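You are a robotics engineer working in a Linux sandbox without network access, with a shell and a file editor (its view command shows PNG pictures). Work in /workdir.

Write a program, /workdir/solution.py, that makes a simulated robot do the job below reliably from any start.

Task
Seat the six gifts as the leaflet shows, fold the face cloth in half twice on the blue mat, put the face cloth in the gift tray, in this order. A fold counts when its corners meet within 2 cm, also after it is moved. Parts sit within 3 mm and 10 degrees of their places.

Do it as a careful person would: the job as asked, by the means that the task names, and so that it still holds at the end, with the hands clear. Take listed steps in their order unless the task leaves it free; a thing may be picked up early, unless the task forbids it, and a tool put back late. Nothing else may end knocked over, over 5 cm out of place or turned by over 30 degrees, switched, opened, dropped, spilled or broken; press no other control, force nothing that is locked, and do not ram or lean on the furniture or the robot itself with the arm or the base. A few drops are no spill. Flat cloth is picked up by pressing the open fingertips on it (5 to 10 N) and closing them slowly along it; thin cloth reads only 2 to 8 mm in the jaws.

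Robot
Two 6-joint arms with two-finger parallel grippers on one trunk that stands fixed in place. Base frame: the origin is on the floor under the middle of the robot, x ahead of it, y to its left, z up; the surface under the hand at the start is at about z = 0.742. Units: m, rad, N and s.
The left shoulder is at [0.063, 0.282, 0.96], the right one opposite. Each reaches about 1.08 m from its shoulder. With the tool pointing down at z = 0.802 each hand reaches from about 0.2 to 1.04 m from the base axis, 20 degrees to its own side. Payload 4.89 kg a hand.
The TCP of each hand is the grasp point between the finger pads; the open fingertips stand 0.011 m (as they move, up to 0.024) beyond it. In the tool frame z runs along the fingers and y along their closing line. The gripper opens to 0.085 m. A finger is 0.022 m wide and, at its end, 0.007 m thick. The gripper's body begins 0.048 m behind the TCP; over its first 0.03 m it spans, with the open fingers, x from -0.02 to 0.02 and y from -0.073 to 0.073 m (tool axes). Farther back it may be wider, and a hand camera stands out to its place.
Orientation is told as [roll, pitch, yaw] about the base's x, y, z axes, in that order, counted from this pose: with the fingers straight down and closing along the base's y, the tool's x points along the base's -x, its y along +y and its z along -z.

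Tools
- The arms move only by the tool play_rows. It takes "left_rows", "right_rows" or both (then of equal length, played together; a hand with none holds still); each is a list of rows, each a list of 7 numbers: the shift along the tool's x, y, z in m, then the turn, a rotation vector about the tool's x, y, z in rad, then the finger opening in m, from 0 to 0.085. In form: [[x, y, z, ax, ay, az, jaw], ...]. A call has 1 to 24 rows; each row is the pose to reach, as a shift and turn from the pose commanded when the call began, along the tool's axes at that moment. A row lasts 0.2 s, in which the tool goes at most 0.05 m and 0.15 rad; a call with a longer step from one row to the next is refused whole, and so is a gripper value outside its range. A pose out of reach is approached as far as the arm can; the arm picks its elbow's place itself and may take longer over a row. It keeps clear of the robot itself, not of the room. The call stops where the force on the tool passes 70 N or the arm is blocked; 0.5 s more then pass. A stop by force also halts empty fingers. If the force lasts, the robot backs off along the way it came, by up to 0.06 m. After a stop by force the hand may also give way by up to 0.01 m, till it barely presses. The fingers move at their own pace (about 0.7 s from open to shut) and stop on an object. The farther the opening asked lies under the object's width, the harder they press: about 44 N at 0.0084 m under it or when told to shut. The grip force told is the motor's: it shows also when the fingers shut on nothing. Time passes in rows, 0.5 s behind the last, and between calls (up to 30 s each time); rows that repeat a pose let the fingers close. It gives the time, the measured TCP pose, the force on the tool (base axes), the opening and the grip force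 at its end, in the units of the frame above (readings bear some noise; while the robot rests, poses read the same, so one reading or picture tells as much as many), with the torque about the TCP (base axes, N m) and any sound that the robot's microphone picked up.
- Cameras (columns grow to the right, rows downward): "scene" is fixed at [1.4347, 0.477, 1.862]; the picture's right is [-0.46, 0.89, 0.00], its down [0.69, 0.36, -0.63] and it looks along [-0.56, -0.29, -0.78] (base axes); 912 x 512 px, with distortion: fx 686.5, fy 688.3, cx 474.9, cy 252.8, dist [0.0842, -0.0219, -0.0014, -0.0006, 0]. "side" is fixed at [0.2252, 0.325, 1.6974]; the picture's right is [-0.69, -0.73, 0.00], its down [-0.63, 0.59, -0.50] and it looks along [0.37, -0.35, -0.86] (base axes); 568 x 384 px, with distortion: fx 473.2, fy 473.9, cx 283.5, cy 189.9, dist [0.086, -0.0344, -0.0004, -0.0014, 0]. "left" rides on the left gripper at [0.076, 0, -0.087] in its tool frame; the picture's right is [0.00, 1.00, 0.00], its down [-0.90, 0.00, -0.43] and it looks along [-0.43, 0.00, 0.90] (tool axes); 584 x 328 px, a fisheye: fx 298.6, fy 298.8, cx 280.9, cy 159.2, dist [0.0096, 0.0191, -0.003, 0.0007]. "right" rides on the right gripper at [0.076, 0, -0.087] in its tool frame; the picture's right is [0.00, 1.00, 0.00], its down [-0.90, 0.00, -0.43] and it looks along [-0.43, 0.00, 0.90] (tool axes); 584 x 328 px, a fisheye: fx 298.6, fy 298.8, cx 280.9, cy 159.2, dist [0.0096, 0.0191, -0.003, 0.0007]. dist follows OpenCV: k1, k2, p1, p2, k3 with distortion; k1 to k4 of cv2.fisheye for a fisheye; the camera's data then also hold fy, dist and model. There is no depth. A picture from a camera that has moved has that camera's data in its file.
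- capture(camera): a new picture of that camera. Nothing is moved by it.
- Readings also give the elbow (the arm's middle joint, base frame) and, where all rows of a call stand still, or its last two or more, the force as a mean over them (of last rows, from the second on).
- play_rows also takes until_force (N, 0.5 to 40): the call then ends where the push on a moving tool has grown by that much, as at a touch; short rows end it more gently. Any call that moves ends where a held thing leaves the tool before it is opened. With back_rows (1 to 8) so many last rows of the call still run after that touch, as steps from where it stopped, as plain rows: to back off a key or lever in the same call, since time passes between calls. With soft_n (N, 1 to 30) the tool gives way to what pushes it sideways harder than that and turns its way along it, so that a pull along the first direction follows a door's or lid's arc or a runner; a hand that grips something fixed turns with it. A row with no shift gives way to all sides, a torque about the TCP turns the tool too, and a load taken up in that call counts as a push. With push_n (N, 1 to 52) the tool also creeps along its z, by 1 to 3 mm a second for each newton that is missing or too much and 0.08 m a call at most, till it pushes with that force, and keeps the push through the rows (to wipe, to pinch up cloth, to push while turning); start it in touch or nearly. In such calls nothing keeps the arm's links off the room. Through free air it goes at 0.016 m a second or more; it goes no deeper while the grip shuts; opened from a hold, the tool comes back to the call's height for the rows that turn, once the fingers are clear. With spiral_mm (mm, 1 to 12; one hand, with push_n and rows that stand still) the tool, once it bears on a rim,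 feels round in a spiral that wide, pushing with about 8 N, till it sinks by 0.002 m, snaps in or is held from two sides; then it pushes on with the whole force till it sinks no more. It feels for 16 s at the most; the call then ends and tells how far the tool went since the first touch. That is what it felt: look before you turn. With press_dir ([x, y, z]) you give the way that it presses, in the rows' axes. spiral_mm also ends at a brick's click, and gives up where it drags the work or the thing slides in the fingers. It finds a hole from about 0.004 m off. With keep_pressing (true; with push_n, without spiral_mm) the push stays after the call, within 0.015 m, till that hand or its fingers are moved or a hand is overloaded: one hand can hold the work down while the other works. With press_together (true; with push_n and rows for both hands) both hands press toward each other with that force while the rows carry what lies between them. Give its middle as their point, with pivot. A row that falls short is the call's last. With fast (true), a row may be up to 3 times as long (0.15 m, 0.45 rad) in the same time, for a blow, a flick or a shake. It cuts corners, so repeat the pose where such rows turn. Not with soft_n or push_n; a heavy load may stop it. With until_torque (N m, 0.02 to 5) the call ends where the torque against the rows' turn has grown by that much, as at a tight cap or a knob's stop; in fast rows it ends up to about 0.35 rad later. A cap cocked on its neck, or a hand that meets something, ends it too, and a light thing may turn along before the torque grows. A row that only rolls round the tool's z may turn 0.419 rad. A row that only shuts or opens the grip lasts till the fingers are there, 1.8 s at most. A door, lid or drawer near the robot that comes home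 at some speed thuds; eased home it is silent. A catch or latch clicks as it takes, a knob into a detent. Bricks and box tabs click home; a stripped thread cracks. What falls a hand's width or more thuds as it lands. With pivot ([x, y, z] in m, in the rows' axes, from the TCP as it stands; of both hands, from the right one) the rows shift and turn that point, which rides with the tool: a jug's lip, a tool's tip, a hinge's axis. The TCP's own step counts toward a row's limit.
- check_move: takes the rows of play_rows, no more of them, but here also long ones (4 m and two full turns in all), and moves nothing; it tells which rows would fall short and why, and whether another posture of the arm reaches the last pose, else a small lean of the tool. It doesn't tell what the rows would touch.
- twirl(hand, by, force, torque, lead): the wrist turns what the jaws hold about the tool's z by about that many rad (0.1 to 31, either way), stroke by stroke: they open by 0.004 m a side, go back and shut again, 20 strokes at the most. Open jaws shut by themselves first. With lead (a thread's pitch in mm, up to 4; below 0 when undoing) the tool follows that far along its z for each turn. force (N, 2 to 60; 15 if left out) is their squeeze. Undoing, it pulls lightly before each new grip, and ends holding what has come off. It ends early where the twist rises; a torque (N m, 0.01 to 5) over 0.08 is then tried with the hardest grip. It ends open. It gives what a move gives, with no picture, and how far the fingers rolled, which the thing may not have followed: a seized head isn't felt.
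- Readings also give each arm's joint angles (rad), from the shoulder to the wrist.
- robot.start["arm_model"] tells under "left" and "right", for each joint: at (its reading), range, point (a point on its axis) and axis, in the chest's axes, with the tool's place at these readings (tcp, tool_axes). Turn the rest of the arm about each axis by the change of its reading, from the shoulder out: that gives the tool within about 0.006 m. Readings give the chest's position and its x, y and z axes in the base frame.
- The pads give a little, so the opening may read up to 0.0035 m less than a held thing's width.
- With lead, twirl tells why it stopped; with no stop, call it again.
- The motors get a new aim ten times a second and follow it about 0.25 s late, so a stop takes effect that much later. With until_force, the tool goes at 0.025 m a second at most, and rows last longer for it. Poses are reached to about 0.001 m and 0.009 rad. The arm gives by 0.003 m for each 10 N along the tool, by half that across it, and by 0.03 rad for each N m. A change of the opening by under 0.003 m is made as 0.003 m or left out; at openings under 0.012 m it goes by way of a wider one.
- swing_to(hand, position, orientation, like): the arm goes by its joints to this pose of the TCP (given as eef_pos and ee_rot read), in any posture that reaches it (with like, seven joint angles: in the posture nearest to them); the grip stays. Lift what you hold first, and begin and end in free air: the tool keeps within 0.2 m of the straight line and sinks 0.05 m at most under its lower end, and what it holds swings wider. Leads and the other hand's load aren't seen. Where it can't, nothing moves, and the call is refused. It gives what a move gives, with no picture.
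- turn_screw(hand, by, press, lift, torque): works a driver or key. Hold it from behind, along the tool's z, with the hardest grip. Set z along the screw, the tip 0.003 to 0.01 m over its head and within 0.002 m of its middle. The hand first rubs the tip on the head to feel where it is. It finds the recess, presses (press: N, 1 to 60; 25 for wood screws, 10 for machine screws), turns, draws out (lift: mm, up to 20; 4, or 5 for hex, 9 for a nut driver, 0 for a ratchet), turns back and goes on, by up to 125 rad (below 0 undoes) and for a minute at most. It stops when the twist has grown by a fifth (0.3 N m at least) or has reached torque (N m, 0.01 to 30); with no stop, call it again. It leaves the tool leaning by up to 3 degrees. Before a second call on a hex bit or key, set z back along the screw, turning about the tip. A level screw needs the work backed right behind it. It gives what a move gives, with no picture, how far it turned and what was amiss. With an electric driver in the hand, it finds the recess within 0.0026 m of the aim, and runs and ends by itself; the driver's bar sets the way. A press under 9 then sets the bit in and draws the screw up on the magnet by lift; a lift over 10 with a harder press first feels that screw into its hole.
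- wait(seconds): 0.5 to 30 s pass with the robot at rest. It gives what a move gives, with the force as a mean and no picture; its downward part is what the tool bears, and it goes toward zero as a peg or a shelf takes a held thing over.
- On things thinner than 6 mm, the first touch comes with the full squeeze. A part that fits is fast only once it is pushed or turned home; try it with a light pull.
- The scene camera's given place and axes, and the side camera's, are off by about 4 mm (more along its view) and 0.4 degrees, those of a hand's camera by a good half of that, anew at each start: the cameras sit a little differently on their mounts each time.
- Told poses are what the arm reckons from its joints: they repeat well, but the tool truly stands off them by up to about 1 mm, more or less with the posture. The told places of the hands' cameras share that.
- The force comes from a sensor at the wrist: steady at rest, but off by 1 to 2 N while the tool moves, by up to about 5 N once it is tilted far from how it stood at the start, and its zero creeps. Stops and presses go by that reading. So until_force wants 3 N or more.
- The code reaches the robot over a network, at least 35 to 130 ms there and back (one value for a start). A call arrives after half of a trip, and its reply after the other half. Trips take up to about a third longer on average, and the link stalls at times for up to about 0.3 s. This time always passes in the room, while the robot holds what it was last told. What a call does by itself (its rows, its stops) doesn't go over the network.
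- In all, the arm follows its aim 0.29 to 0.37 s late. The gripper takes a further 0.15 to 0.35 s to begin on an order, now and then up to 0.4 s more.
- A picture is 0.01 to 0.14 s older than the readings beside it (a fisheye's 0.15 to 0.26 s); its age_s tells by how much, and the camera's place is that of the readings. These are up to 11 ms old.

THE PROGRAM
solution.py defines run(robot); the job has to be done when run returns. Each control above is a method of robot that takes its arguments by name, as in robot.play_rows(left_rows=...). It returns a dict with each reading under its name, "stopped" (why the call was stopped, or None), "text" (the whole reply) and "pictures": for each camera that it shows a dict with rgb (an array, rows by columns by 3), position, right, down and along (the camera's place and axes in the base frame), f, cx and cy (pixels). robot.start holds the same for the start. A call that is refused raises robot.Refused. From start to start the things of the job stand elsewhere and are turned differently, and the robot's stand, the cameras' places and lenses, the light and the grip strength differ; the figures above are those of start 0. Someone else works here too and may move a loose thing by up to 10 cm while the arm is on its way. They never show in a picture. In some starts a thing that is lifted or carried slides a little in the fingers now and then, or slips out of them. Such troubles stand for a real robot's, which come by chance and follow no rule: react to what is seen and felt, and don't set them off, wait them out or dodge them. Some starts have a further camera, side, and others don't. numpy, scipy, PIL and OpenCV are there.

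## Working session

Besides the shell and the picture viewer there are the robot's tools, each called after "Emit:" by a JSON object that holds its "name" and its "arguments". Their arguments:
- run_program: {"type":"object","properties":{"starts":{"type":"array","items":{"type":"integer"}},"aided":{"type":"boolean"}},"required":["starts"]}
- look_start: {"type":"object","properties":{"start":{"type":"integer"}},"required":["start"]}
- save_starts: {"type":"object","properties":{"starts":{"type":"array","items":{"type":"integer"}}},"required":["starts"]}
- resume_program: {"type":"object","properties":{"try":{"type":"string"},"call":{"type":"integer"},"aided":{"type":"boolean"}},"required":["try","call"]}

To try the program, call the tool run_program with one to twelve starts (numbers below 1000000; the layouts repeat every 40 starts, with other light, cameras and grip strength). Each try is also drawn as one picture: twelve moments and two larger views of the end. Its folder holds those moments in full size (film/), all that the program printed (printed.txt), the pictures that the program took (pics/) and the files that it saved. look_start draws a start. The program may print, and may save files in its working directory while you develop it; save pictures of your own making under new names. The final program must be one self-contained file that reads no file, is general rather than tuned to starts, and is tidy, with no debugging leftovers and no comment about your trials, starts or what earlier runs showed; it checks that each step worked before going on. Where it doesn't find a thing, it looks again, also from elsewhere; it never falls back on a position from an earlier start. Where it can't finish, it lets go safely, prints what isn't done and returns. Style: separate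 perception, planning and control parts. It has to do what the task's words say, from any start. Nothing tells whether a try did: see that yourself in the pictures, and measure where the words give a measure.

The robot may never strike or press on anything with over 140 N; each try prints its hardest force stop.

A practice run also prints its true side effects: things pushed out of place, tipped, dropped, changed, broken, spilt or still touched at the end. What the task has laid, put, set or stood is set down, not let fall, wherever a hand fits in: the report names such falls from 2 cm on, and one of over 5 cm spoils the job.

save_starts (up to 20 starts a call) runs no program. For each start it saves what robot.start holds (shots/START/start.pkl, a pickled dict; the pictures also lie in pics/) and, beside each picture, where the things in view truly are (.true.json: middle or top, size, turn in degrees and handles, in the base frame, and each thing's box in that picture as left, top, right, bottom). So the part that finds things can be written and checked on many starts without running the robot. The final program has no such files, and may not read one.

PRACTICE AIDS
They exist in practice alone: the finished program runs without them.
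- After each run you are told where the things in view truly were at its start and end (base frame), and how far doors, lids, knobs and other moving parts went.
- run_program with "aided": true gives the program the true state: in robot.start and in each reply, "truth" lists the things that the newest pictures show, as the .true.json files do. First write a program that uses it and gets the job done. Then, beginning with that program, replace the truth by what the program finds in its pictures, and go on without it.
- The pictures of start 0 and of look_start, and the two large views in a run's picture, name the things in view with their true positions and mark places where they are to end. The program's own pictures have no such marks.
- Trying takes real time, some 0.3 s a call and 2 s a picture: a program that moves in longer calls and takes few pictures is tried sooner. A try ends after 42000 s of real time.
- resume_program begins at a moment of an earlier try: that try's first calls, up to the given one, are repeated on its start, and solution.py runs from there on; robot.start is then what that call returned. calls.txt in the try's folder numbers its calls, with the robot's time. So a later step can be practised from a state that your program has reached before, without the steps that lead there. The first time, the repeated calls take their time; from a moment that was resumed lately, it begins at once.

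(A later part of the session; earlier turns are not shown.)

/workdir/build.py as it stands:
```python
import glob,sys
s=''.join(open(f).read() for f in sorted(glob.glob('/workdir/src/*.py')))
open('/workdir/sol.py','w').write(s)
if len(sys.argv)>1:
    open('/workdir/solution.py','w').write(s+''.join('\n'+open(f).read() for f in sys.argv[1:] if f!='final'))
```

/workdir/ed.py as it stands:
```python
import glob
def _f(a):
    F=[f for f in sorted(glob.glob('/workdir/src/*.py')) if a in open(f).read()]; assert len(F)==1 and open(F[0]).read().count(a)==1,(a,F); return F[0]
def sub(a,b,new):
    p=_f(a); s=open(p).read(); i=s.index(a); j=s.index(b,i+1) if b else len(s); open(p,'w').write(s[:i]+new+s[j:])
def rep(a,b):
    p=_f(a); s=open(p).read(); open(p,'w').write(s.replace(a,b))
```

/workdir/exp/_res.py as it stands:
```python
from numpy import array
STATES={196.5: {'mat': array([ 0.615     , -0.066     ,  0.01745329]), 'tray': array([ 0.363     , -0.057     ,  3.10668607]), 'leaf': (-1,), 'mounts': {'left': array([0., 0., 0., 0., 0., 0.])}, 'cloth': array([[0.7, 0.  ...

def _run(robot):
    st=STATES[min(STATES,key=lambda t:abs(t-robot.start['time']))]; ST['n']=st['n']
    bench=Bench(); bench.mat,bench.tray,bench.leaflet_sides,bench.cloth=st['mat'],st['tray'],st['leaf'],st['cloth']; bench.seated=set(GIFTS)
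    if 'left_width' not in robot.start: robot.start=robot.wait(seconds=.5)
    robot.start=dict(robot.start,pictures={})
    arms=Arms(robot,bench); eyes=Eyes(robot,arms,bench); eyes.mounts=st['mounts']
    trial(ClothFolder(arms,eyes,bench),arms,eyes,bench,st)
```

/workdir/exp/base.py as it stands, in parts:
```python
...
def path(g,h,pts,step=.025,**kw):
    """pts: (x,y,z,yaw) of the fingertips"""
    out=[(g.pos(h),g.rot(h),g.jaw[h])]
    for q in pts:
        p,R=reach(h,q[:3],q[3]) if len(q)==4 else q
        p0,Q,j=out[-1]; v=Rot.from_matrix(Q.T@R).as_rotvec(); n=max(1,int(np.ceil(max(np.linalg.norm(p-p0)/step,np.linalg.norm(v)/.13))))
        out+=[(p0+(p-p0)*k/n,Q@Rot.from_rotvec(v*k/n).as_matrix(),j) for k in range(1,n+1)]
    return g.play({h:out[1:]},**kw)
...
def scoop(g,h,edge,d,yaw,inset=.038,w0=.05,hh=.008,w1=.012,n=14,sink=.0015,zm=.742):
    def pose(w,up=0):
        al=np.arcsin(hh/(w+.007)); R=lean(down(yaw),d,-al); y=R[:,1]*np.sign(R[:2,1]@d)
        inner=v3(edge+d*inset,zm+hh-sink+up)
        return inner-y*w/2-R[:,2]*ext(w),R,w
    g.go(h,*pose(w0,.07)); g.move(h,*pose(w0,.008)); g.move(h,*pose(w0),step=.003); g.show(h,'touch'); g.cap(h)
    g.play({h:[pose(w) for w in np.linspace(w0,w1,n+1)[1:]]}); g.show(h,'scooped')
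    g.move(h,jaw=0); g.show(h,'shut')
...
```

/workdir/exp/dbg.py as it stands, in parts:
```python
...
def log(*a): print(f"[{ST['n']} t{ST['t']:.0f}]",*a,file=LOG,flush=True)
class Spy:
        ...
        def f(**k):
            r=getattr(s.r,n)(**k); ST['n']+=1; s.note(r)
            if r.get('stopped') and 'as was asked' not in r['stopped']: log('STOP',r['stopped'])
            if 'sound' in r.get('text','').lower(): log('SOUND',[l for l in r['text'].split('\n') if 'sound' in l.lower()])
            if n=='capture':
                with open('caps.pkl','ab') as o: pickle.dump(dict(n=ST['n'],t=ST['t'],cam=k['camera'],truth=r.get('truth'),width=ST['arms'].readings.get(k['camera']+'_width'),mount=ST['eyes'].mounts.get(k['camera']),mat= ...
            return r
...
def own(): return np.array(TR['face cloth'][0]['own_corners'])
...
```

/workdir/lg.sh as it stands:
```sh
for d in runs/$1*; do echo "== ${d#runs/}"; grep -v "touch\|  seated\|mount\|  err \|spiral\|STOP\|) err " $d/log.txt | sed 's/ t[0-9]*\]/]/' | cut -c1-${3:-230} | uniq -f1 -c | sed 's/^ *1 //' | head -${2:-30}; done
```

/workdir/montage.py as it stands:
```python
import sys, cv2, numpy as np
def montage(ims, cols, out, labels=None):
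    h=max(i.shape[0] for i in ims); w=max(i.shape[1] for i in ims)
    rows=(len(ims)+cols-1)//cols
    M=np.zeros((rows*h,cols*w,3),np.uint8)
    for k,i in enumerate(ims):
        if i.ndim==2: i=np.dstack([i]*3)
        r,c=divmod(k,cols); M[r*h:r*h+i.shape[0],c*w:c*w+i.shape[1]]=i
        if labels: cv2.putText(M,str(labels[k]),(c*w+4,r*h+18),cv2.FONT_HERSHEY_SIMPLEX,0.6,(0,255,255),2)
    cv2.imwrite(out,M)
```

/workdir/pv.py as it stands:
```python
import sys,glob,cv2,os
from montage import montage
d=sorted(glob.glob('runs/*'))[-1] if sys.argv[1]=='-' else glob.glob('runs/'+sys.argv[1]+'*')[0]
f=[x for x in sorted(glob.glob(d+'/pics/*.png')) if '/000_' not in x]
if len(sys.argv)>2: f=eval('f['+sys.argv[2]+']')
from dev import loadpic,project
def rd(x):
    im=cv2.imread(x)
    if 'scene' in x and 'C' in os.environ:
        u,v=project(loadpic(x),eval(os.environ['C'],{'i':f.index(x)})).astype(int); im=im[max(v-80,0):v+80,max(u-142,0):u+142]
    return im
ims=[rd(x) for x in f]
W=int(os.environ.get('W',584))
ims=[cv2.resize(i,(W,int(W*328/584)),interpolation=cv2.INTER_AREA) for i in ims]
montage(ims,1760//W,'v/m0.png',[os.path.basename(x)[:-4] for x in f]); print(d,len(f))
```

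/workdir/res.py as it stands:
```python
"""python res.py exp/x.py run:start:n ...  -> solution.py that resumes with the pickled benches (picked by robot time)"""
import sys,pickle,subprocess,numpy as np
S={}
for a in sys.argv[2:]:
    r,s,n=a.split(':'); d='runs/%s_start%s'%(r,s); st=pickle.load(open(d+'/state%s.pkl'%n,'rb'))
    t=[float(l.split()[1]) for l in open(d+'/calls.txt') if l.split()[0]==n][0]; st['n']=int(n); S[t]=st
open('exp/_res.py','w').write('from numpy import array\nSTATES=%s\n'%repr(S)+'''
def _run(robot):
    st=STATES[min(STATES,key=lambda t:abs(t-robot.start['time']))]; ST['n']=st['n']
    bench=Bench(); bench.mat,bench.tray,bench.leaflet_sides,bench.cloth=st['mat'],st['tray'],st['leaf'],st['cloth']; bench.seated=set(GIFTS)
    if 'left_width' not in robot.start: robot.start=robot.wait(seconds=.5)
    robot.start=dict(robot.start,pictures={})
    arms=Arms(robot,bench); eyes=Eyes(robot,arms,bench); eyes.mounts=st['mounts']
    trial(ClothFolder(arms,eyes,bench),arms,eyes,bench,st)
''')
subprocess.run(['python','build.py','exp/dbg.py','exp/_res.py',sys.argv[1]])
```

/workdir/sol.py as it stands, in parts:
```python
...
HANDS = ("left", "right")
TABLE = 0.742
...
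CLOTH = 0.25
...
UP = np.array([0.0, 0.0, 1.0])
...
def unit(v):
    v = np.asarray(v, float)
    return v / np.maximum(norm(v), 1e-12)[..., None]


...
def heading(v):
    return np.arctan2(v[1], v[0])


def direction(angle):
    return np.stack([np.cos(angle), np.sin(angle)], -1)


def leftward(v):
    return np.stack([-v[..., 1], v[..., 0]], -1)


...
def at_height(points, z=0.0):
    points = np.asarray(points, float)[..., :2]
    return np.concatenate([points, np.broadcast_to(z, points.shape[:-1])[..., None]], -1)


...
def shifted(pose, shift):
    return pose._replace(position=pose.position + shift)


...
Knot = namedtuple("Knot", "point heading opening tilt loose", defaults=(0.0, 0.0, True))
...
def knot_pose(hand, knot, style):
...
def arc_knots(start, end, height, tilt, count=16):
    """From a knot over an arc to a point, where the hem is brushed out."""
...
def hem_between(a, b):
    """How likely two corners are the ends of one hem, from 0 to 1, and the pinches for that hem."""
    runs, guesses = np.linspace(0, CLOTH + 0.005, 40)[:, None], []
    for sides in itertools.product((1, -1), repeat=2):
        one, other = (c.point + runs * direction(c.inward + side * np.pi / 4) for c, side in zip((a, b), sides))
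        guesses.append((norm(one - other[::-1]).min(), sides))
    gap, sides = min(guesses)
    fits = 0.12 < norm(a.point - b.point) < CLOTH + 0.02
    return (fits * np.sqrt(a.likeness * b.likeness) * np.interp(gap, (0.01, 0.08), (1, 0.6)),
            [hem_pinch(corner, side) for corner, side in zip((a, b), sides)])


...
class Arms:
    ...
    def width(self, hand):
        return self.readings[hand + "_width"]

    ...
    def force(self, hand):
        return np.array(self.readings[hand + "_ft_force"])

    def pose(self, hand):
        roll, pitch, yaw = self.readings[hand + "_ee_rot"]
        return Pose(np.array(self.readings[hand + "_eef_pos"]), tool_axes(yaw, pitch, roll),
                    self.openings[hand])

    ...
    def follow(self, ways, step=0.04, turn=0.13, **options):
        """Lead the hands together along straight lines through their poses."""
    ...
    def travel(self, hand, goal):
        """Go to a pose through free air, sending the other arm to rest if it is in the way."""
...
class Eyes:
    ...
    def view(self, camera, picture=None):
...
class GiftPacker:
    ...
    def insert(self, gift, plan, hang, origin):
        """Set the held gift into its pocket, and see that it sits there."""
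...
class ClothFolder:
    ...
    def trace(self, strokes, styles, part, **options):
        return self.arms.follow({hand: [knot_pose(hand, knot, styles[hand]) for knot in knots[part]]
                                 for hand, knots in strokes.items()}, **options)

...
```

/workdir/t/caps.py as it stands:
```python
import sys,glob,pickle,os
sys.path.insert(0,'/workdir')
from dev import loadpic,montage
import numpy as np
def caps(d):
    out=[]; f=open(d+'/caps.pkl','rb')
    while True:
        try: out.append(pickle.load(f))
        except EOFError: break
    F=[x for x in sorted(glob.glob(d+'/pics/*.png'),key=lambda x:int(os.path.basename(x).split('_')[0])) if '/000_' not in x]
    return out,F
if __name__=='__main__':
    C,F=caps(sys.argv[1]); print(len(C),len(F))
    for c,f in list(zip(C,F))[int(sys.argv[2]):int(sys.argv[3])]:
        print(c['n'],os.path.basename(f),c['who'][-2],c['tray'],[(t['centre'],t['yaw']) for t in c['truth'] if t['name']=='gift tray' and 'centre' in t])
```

```bash
cd /workdir; sh lg.sh 031 40 170; N=8 python cv.py 031
```

```text
== 031_start103
[103] CHECK 6 []
[105] cloth area 0.27 true 0.25 sides [122  77 169  75] diag [198  99] cand 
[109]    aim [('r', 2, 38, 46, 31)]
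[112]    pinch [('r', (1, 0.0), 4.8)]
[123] cloth area 0.54 true 0.53 sides [ 17 251 214 189] diag [236 198] cand 1:117/0.9 1:58/0.3 3:1/0.8 1:6/0.4 2:114/0.5 2:4/1.0
[126]    aim [('r', 0, 85, 145, 76), ('l', 3, 33, 165, 76)]
[129]    pinch [('r', (-1, -0.3), 10.1), ('l', (-1, 0.15), 5.9)]
[138] cloth area 0.61 true 0.58 sides [ 34 167 245 237] diag [133 247] cand 2:2/1.0 0:3/0.9 1:108/0.5
[142]    aim [('r', 2, 33, 40, -14), ('l', 1, 95, 340, -14)]
[145]    pinch [('r', (1, 0.0), 4.5), ('l', (1, 0.0), 8.4)]
[154] cloth area 0.51 true 0.49 sides [165 245 239 223] diag [118 131] cand 3:3/0.2 1:39/0.4 0:105/0.3 1:2/1.0
[157]    aim [('r', 1, 37, 275, -29)]
[160]    pinch [('r', (1, 0.0), 12.9)]
[168] cloth area 0.39 true 0.38 sides [198 252  77 128] diag [119 190] cand 3:87/0.4 1:2/0.9 3:26/0.4 0:52/0.4
[172]    aim [('r', 1, 36, 80, 31)]
[175]    pinch [('r', (1, 0.0), 5.3)]
[184] cloth area 0.46 true 0.44 sides [195 219  96 183] diag [ 98 310] cand 0:24/0.8 2:2/0.9
[187]    aim [('r', 2, 37, 305, -29)]
[190]    pinch [('r', (1, 0.0), 7.6)]
[198] real 757
== 031_start104
[104] CHECK 6 []
[106] cloth area 0.28 true 0.26 sides [121  82 165  70] diag [201  87] cand 3:16/0.9 2:2/0.6 0:58/0.7
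[108]    aim [('r', 2, 38, 23, -38)]
[111] pinch !! the fingers did not get the face cloth [(0.0853, 0.1), (0.0, 23.6)]
[116] cloth area 0.30 true 0.28 sides [120  75 149  66] diag [193  77] cand 3:14/0.8 2:2/0.6 0:59/0.5
[118]    aim [('r', 2, 39, 30, -38)]
[121]    pinch [('r', (1, 0.0), 4.0)]
[122] play !! stopped in row 4 (right hand): the held thing left the tool; the comma
[127] cloth area 0.30 true 0.28 sides [120  72 146  66] diag [190  77] cand 3:14/0.7 2:1/0.5 0:57/0.5
[129]    aim [('r', 2, 37, 27, -38)]
[132]    pinch [('r', (1, 0.0), 6.5)]
[139] cloth area 0.38 true 0.36 sides [ 57 250 145  83] diag [211 109] cand 2:4/0.8 2:60/0.7 1:5/1.0 0:66/0.9
[142]    aim [('r', 2, 30, 55, 37), ('l', 0, 31, 420, 37)]
[145]    pinch [('r', (1, 0.0), 8.7), ('l', (-1, 0.0), 16.7)]
[156] cloth area 0.61 true 0.59 sides [129 224 190 249] diag [293 273] cand 3:1/1.0 2:58/0.4 2:3/0.7 0:4/0.9 1:42/0.6
[159]    aim [('r', 3, 34, 100, 37), ('l', 0, 37, 370, 37)]
[162]    pinch [('r', (-1, 0.0), 7.7), ('l', (-1, 0.0), 5.6)]
[171] cloth area 1.04 true 1.00 sides [257 247 256 253] diag [361 356] cand 2:3/1.0 3:4/1.0 1:3/1.0 0:3/1.0
[175]    aim [('r', 2, 33, 34, 34), ('l', 1, 33, 34, 34)]
[178]    pinch [('r', (1, 0.0), 4.3), ('l', (1, 0.0), 4.3)]
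[187] cloth area 0.55 true 0.53 sides [ 14 246  41 254] diag [235 264] cand 3:103/0.6 2:1/0.7 1:122/0.9 1:0/1.0
[187] real 748
== 031_start80
[107] CHECK 6 []
[109] cloth area 0.26 true 0.23 sides [123  74 146  98] diag [197  85] cand 0:35/0.4 1:48/0.3 0:30/0.3
[111]    aim [('l', 1, 40, 36, 22)]
[114]    pinch [('l', (1, 0.15), 4.9)]
[121] cloth area 0.49 true 0.48 sides [ 68 255 170 131] diag [293 113] cand 0:71/0.8 3:60/0.5 3:63/0.6 1:3/0.9 3:7/0.9 2:3/1.0
[125]    aim [('r', 3, 37, 290, 7), ('l', 2, 37, 210, 7)]
[128]    pinch [('r', (1, -0.15), 11.9), ('l', (1, -0.3), 3.8)]
[138] cloth area 0.57 true 0.55 sides [224 155  37 249] diag [283 125] cand 2:101/0.8 3:4/0.7 1:1/1.0
[140]    aim [('l', 1, 35, 265, -38)]
[143]    pinch [('l', (1, 0.0), 5.9)]
[152] cloth area 0.51 true 0.47 sides [244 209 194 164] diag [ 39 348] cand 2:5/0.8 3:78/0.4 3:1/0.4
[156]    aim [('r', 2, 36, 350, 7), ('l', 3, 35, 275, 7)]
[159]    pinch [('r', (1, 0.0), 6.3), ('l', (1, 0.0), 7.3)]
[168] cloth area 0.64 true 0.62 sides [234 187 163 190] diag [245 294] cand 1:0/0.7 2:34/0.4 0:72/0.3 0:5/0.9 3:3/0.4
[172]    aim [('r', 1, 34, 40, 7), ('l', 0, 39, 360, 7)]
[175]    pinch [('r', (1, 0.0), 6.6), ('l', (-1, 0.0), 4.6)]
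[184] cloth area 1.02 true 0.99 sides [242 254 255 250] diag [350 357] cand 2:3/1.0 1:2/0.9 3:3/0.9 0:4/0.5
[187]    aim [('l', 0, 29, -171, -171), ('r', 1, 32, -170, -170)]
[190]    pinch [('l', (1, 0.3), 4.6), ('r', (1, 0.0), 4.6)]
[199] cloth area 0.51 true 0.50 sides [248  52 256  58] diag [268 246] cand 2:0/0.5 1:12/0.7 1:74/0.9 0:11/0.3 0:6/0.3 0:67/0.9
[199] real 850
== 031_start86
[66] play !! stopped in row 16 (left hand): the held thing left the tool; the comma
      2 [83] approach !! the lip balm pot is not where it was
[123] seat !! a finger met something
      3 [141] approach !! the lip balm pot is not where it was
[182] real 356
== 031_start88
[107] CHECK 6 []
[109] cloth area 0.25 true 0.24 sides [121  78 173  73] diag [199 101] cand 1:32/0.4 2:36/0.3
[111]    aim [('l', 2, 39, 28, 26)]
[114]    pinch [('l', (1, 0.0), 6.4)]
[121] cloth area 0.57 true 0.57 sides [112 247 189 151] diag [277 207] cand 0:59/0.7 1:1/1.0 2:99/0.5 2:1/1.0
[125]    aim [('r', 1, 35, 295, -94), ('l', 2, 33, 205, -94)]
[128]    pinch [('r', (1, -0.15), 4.4), ('l', (1, 0.0), 6.4)]
[137] cloth area 0.71 true 0.70 sides [217 146 249 253] diag [361 162] cand 2:2/1.0 2:86/0.5 1:54/0.3 3:2/1.0 0:2/0.4
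[140]    aim [('r', 2, 37, 85, 86), ('l', 3, 35, 175, 86)]
[143]    pinch [('r', (-1, 0.3), 6.0), ('l', (-1, 0.0), 4.4)]
[144] play !! stopped in row 19 (right hand): the held thing left the tool; the comm
[155] cloth area 0.26 true 0.25 sides [175 150  32  49] diag [ 31 158] cand 1:77/0.3 1:67/0.2
[157]    aim [('l', 1, 38, 30, 26)]
[160]    pinch [('l', (1, 0.0), 8.8)]
[167] cloth area 0.47 true 0.45 sides [135 127  86  96] diag [168 133] cand 3:4/0.9 2:18/0.2 2:85/0.3
[170]    aim [('r', 3, 37, 30, 26)]
[173]    pinch [('r', (1, 0.0), 6.0)]
[181] cloth area 0.46 true 0.45 sides [161 149 202 193] diag [ 12 305] cand 0:4/0.9 1:0/0.9 3:49/0.3
[184]    aim [('r', 0, 33, 55, 86), ('l', 1, 33, 340, 86)]
[187]    pinch [('r', (-1, 0.45), 8.1), ('l', (-1, 0.0), 4.8)]
[189] play !! stopped in row 14 (right hand): the held thing left the tool; the comm
[196] real 822
== 031_start91
[59] seat !! the lip balm pot is not in the fingers [(0.0224, 0.1), (0.0852, 0.2)]
[112] CHECK 6 []
[114] cloth area 0.25 true 0.23 sides [122  67 142 110] diag [189  91] cand 3:33/0.3 0:45/0.5 2:52/0.4
[116]    aim [('l', 1, 33, 31, 20)]
[119]    pinch [('l', (1, 0.0), 3.2)]
[126] cloth area 0.47 true 0.46 sides [ 20 255 107 158] diag [259 155] cand 0:10/0.8 2:114/0.5 1:90/1.0 3:8/1.0 2:3/1.0
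[131]    aim [('r', 0, 40, 350, -10), ('l', 2, 38, 310, -10)]
[134]    pinch [('r', (-1, 0.15), 10.0), ('l', (-1, 0.15), 4.0)]
[143] cloth area 0.42 true 0.41 sides [191 250 200 165] diag [266  54] cand 0:48/0.6 1:1/0.4
[145]    aim [('l', 0, 58, 105, 20)]
[148]    pinch [('l', (-1, 0.0), 6.4)]
[155] cloth area 0.44 true 0.41 sides [120 151  11 183] diag [180 154] cand 3:2/0.5 0:90/0.4 1:80/0.8 0:16/0.3 0:8/0.8 1:1/0.8
[160]    aim [('r', 2, 29, 445, 80), ('l', 1, 33, 370, 80)]
[163]    pinch [('r', (1, 0.0), 8.1), ('l', (-1, -0.3), 6.4)]
[173] cloth area 0.49 true 0.46 sides [192 238 129 217] diag [119 223] cand 0:1/1.0 2:39/0.3 3:52/0.4
[175]    aim [('l', 0, 34, 40, 20)]
[178]    pinch [('l', (1, 0.0), 5.6)]
[185] cloth area 0.46 true 0.45 sides [196 110 155 183] diag [305  89] cand 3:26/0.5 2:0/1.0
[190]    aim [('r', 3, 14, 40, 80), ('l', 2, 34, 335, 80)]
[193]    pinch [('r', (1, -0.3), 4.8), ('l', (-1, -0.15), 4.0)]
[194] play !! stopped in row 16 (right hand): the held thing left the tool; the comm
[201] real 803
```

View /workdir/v/m0.png

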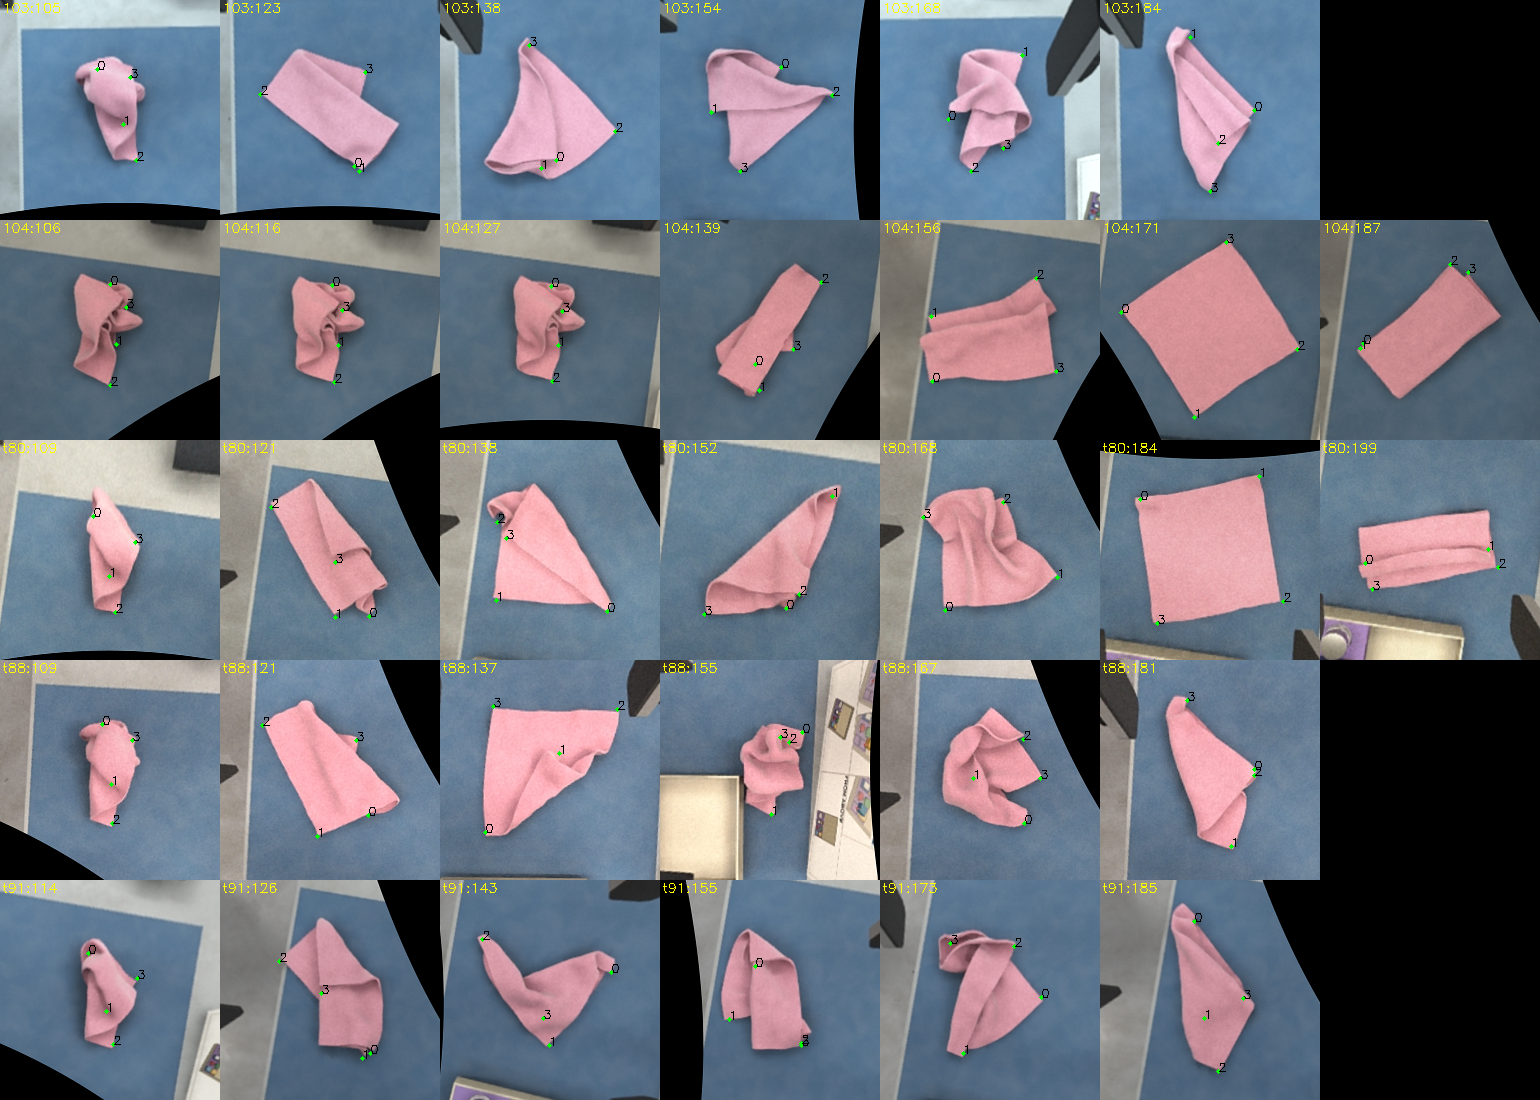

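```bash
cd /workdir
sed -n '/^def scoop/,$p' exp/base.py; cat exp/e10.py exp/e12.py
```

```text
def scoop(g,h,edge,d,yaw,inset=.038,w0=.05,hh=.008,w1=.012,n=14,sink=.0015,zm=.742):
    def pose(w,up=0):
        al=np.arcsin(hh/(w+.007)); R=lean(down(yaw),d,-al); y=R[:,1]*np.sign(R[:2,1]@d)
        inner=v3(edge+d*inset,zm+hh-sink+up)
        return inner-y*w/2-R[:,2]*ext(w),R,w
    g.go(h,*pose(w0,.07)); g.move(h,*pose(w0,.008)); g.move(h,*pose(w0),step=.003); g.show(h,'touch'); g.cap(h)
    g.play({h:[pose(w) for w in np.linspace(w0,w1,n+1)[1:]]}); g.show(h,'scooped')
    g.move(h,jaw=0); g.show(h,'shut')
def peek(g,h,xy,yaw,z=.80,pitch=-.55):
    R=down(yaw,pitch); al=R@np.array([-.431,0,.9024]); p=v3(xy,.755)-al*.15-R@np.array([.076,0,-.087]); p[2]=max(p[2],z)
    g.go(h,p+[0,0,.05],R,.085); g.go(h,p,R); g.cloth(h); g.go(h,p+[0,0,.05],R)
def run(robot):
    g=Rig(robot); t0=time.time(); h='left'
    c=np.array(g.get('face cloth')[0]['own_corners'])[:,:2]
    w=.045; a=(c[0]+c[3])/2; b=(c[1]+c[2])/2; d=unit(b-a); e=unit(np.array([-1,.17])); yd=np.arctan2(d[1],d[0])
    E={h:b+e*.055-d*.05}; G=E
    scoop(g,h,a+e*.055,d,yd+np.pi/2); g.cloth('left')
    arcN(g,E,d,0.43,.065,.772)
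    g.move2({h:(g.pos(h)+v3(d)*.012,None,.04) for h in G},step=.003); g.cloth('left')
    g.move2({h:(g.pos(h)+v3(d)*.08,None) for h in G},step=.01); g.cloth('left')
    view(g); g.cap('scene')
    print('real',time.time()-t0, g.st['time'])
def run(robot):
    g=Rig(robot); t0=time.time(); h='left'
    c=np.array(g.get('face cloth')[0]['own_corners'])[:,:2]
    d=unit(np.array([-.11,-1])); e=np.array([-1,.11])
    def rep(tag,dd):
        c=g.cloth(h)[:,:2]; ee=np.array([dd[1],-dd[0]]); print(tag,np.round((c-c[1])@dd*1000),np.round((c-c[1])@ee*1000))
    rep('before',d)
    if V==1: a=c[1]+e*.055-d*.122; dd=d
    if V==2: a=c[1]-e*.012-d*.04; dd=e
    if V==4: a=c[1]+e*.115-d*.05; dd=-e
    yaw=wrap(np.arctan2(dd[1],dd[0])+np.pi/2,np.pi)
    scoop(g,h,a,dd,yaw,inset=.042,w0=.055,hh=.015,w1=.02); g.cloth(h); g.cloth()
    R=g.rot(h); p=g.pos(h)
    g.go('right',[.45,-.25,1.1],down(.6,-.2))
    path(g,h,[(p+v3(dd*.015,.05),R),(p+v3(dd*.06,.12),R),(p+v3(dd*.09,.17),R)],.015); g.show(h); g.cloth()
    tc=np.array([.361,-.11]); ty=np.radians(178); k=np.round((np.arctan2(dd[1],dd[0])-ty)/(np.pi/2)); ya=ty+k*np.pi/2; d2=np.array([np.cos(ya),np.sin(ya)])
    turn=wrap(ya-np.arctan2(dd[1],dd[0])); R=Rot.from_rotvec([0,0,turn]).as_matrix()@R
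    end=v3(tc-d2*.04,p[2]+.008)
    path(g,h,[(end+v3(d2*.10,.16),R)],.03); g.cloth()
    path(g,h,[(end+v3(d2*.10,.115),R),(end+v3(d2*.05,.07),R)],.01); g.cloth()
    path(g,h,[(end+v3(d2*.015,.025),R),(end,R)],.01); g.show(h); g.cloth()
    g.move(h,g.pos(h)+[0,0,.006],lean(R,d2,.35),.045,step=.002,astep=.05); g.show(h); g.move(h,g.pos(h)+[0,0,.08]); rep('after',rz(turn)@d); g.cloth()
    print('real',time.time()-t0, g.st['time'])
```

```bash
cd /workdir && cat > /tmp/e.py <<'EOF'
import sys; sys.path.insert(0,'/workdir')
from ed import *
rep('np.linspace(0, CLOTH + 0.005, 40)','np.linspace(0.04, CLOTH - 0.035, 30)')
EOF
python /tmp/e.py; cat > exp/r4.py <<'EOF'
def sc(edge,inward,d,w0,th=.004,w1=.009,n=12):
    K=[];way=direction(inward)
    for w in np.linspace(w0,w1,n+1):
        t=np.arcsin(th/(w+.007)); K.append(Knot(at_height(edge+(d-w/2*np.cos(t))*way,TABLE+th-.0015-w/2*np.sin(t)),inward,w,-t,False))
    return [K[0]._replace(point=K[0].point+UP*z) for z in (.08,.01)]+K+[K[-1]._replace(opening=0.)]*3
def trial(f,arms,eyes,bench,st):
    eyes.view('scene'); K=own()[:,:2]; S={}; way=unit(K[0]-K[3]); H=(('left',3,0,2),('right',2,1,3))
    def rep(tag,cams=HANDS):
        for c in cams: eyes.view(c)
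        C=own(); log(tag,[(round(arms.width(h)*1000,1),arms.readings[h+'_grip_force'],arms.force(h)[2],(1000*np.array([(C[a,:2]-K[b])@way,(C[a,:2]-K[b])@leftward(way),C[a,2]-TABLE,(C[b,:2]-K[b])@way])).round().tolist()) for h,a,b,c in H])
    for (h,a,b,c),d in zip(H,D):
        u,v=unit(K[b]-K[a]),unit(K[c]-K[a]); k=sc(K[a]+.016*v,heading(u),d,d+.012)
        end=at_height(K[b]+.016*v-(d+.006)*u,TABLE+.018); arc=arc_knots(k[-1],end,.065,0.)[:-2]
        S[h]=k+arc+[arc[-1]._replace(point=end+at_height(u)*r,opening=.03) for r in (.011,)]
    sty={'left':(-1,0.),'right':(1,0.)}
    for h in S: arms.travel(h,knot_pose(h,S[h][0],sty[h]))
    f.trace(S,sty,slice(1,2),step=.02); f.trace(S,sty,slice(2,3),step=.003); rep('touch',['left'])
    f.trace(S,sty,slice(3,9)); rep('half'); f.trace(S,sty,slice(9,18)); rep('shut')
    f.trace(S,sty,slice(18,-1)); rep('end'); f.trace(S,sty,slice(-1,None),step=.003); rep('open')
    arms.follow({h:[shifted(arms.pose(h),at_height(way*.03,.012))] for h in S},step=.008); rep('fwd')
    arms.follow({h:[shifted(arms.pose(h),UP*.05)] for h in S}); rep('up')
D=(.03,.035)
EOF
python res.py exp/r4.py 010:23:130
```

```text
(no output)
```

Emit:
{"name": "resume_program", "arguments": {"try": "010_start23", "call": 130, "aided": true}}

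```text
start 23: the program ran to its end; ended at 226 s after 24 calls; force stops 0; side effects: none; picture: runs/032_start23/film.png
truly, at the start (base frame, m): gift tray middle [0.363, -0.057, 0.759], turned 178.0 degrees; face cream jar middle [0.619, -0.235, 0.76], turned 145.0 degrees; serum bottle middle [0.65, 0.059, 0.754], turned 150.0 degrees; eye cream pot middle [0.517, -0.075, 0.756], turned -99.0 degrees; lip balm pot middle [0.558, 0.084, 0.756], turned 130.0 degrees; guest soap middle [0.544, -0.159, 0.754], turned 21.0 degrees; guest soap middle [0.458, 0.138, 0.754], turned 76.0 degrees; face cloth middle [0.831, -0.016, 0.768], its own corners [[0.903, 0.014, 0.745], [0.793, -0.038, 0.747], [0.721, -0.065, 0.745], [0.887, -0.053, 0.774]], 25% lying open; blue mat top [0.615, -0.066, 0.742], turned -179.0 degrees; gift tray top [0.361, -0.11, 0.746], turned 178.0 degrees; gift leaflet middle [0.497, -0.417, 0.873], turned -179.0 degrees; boxed perfume middle [0.778, -0.653, 0.925], turned 98.0 degrees
truly, at the end (base frame, m): gift tray middle [0.363, -0.057, 0.759], turned 178.0 degrees; face cream jar middle [0.436, 0.027, 0.784], turned 158.0 degrees; serum bottle middle [0.382, 0.031, 0.778], turned 178.0 degrees; eye cream pot middle [0.335, 0.007, 0.78], turned -100.0 degrees; lip balm pot middle [0.336, 0.059, 0.78], turned 131.0 degrees; guest soap middle [0.288, 0.009, 0.778], turned -2.0 degrees; guest soap middle [0.29, 0.059, 0.778], turned -2.0 degrees; face cloth middle [0.697, 0.009, 0.748], its own corners [[0.771, 0.127, 0.745], [0.746, -0.129, 0.747], [0.74, -0.127, 0.759], [0.766, 0.129, 0.76]], 51% lying open; blue mat top [0.615, -0.066, 0.742], turned -179.0 degrees; gift tray top [0.361, -0.11, 0.746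], turned 178.0 degrees; gift leaflet middle [0.497, -0.417, 0.873], turned -179.0 degrees; address label middle [1.137, -0.135, 0.815], turned -179.0 degrees; label feeder middle [1.137, -0.178, 0.777], turned -179.0 degrees; mailer right inner wall middle [1.198, 0.012, 0.741], turned to 0.0 degrees (shut 90.0, open 0.0)
truly, parts that move: mailer right inner wall turns from 90 (shut) to 0 (open) degrees: 0 at the start, 0 to 0 on the way, 0 at the end
```

```bash
cd /workdir; sed 's/np.float64//g' runs/032*/log.txt; W=440 python pv.py 032 '2:'
```

```text
[136 t207] touch [(42.2, 0.6, (5.7), [-250.0, 0.0, 9.0, 0.0]), (47.4, 0.0, (5.3), [-252.0, 13.0, 3.0, 0.0])]
[139 t209] half [(25.6, 2.8, (11.4), [-244.0, -1.0, 6.0, 0.0]), (28.2, 2.7, (8.9), [-246.0, 12.0, 3.0, 0.0])]
[142 t214] shut [(4.5, 25.1, (10.5), [-223.0, -1.0, 6.0, 0.0]), (4.5, 24.7, (11.7), [-223.0, 11.0, 4.0, 0.0])]
[145 t218] end [(4.5, 24.9, (0.4), [-36.0, -1.0, 17.0, 0.0]), (4.5, 24.9, (0.8), [-43.0, 1.0, 15.0, 0.0])]
[148 t221] open [(30.4, 0.0, (-0.5), [-14.0, -0.0, 26.0, 0.0]), (30.4, 0.0, (0.1), [-20.0, 2.0, 29.0, 0.0])]
[151 t223] fwd [(30.4, 0.0, (0.1), [-5.0, 1.0, 18.0, 0.0]), (30.4, 0.0, (-0.1), [-6.0, 1.0, 17.0, 0.0])]
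[154 t225] up [(30.4, 0.0, (-0.2), [-5.0, 1.0, 18.0, 0.0]), (30.4, 0.0, (-0.4), [-6.0, 1.0, 17.0, 0.0])]
[154 t225] real 91
runs/032_start23 13
```

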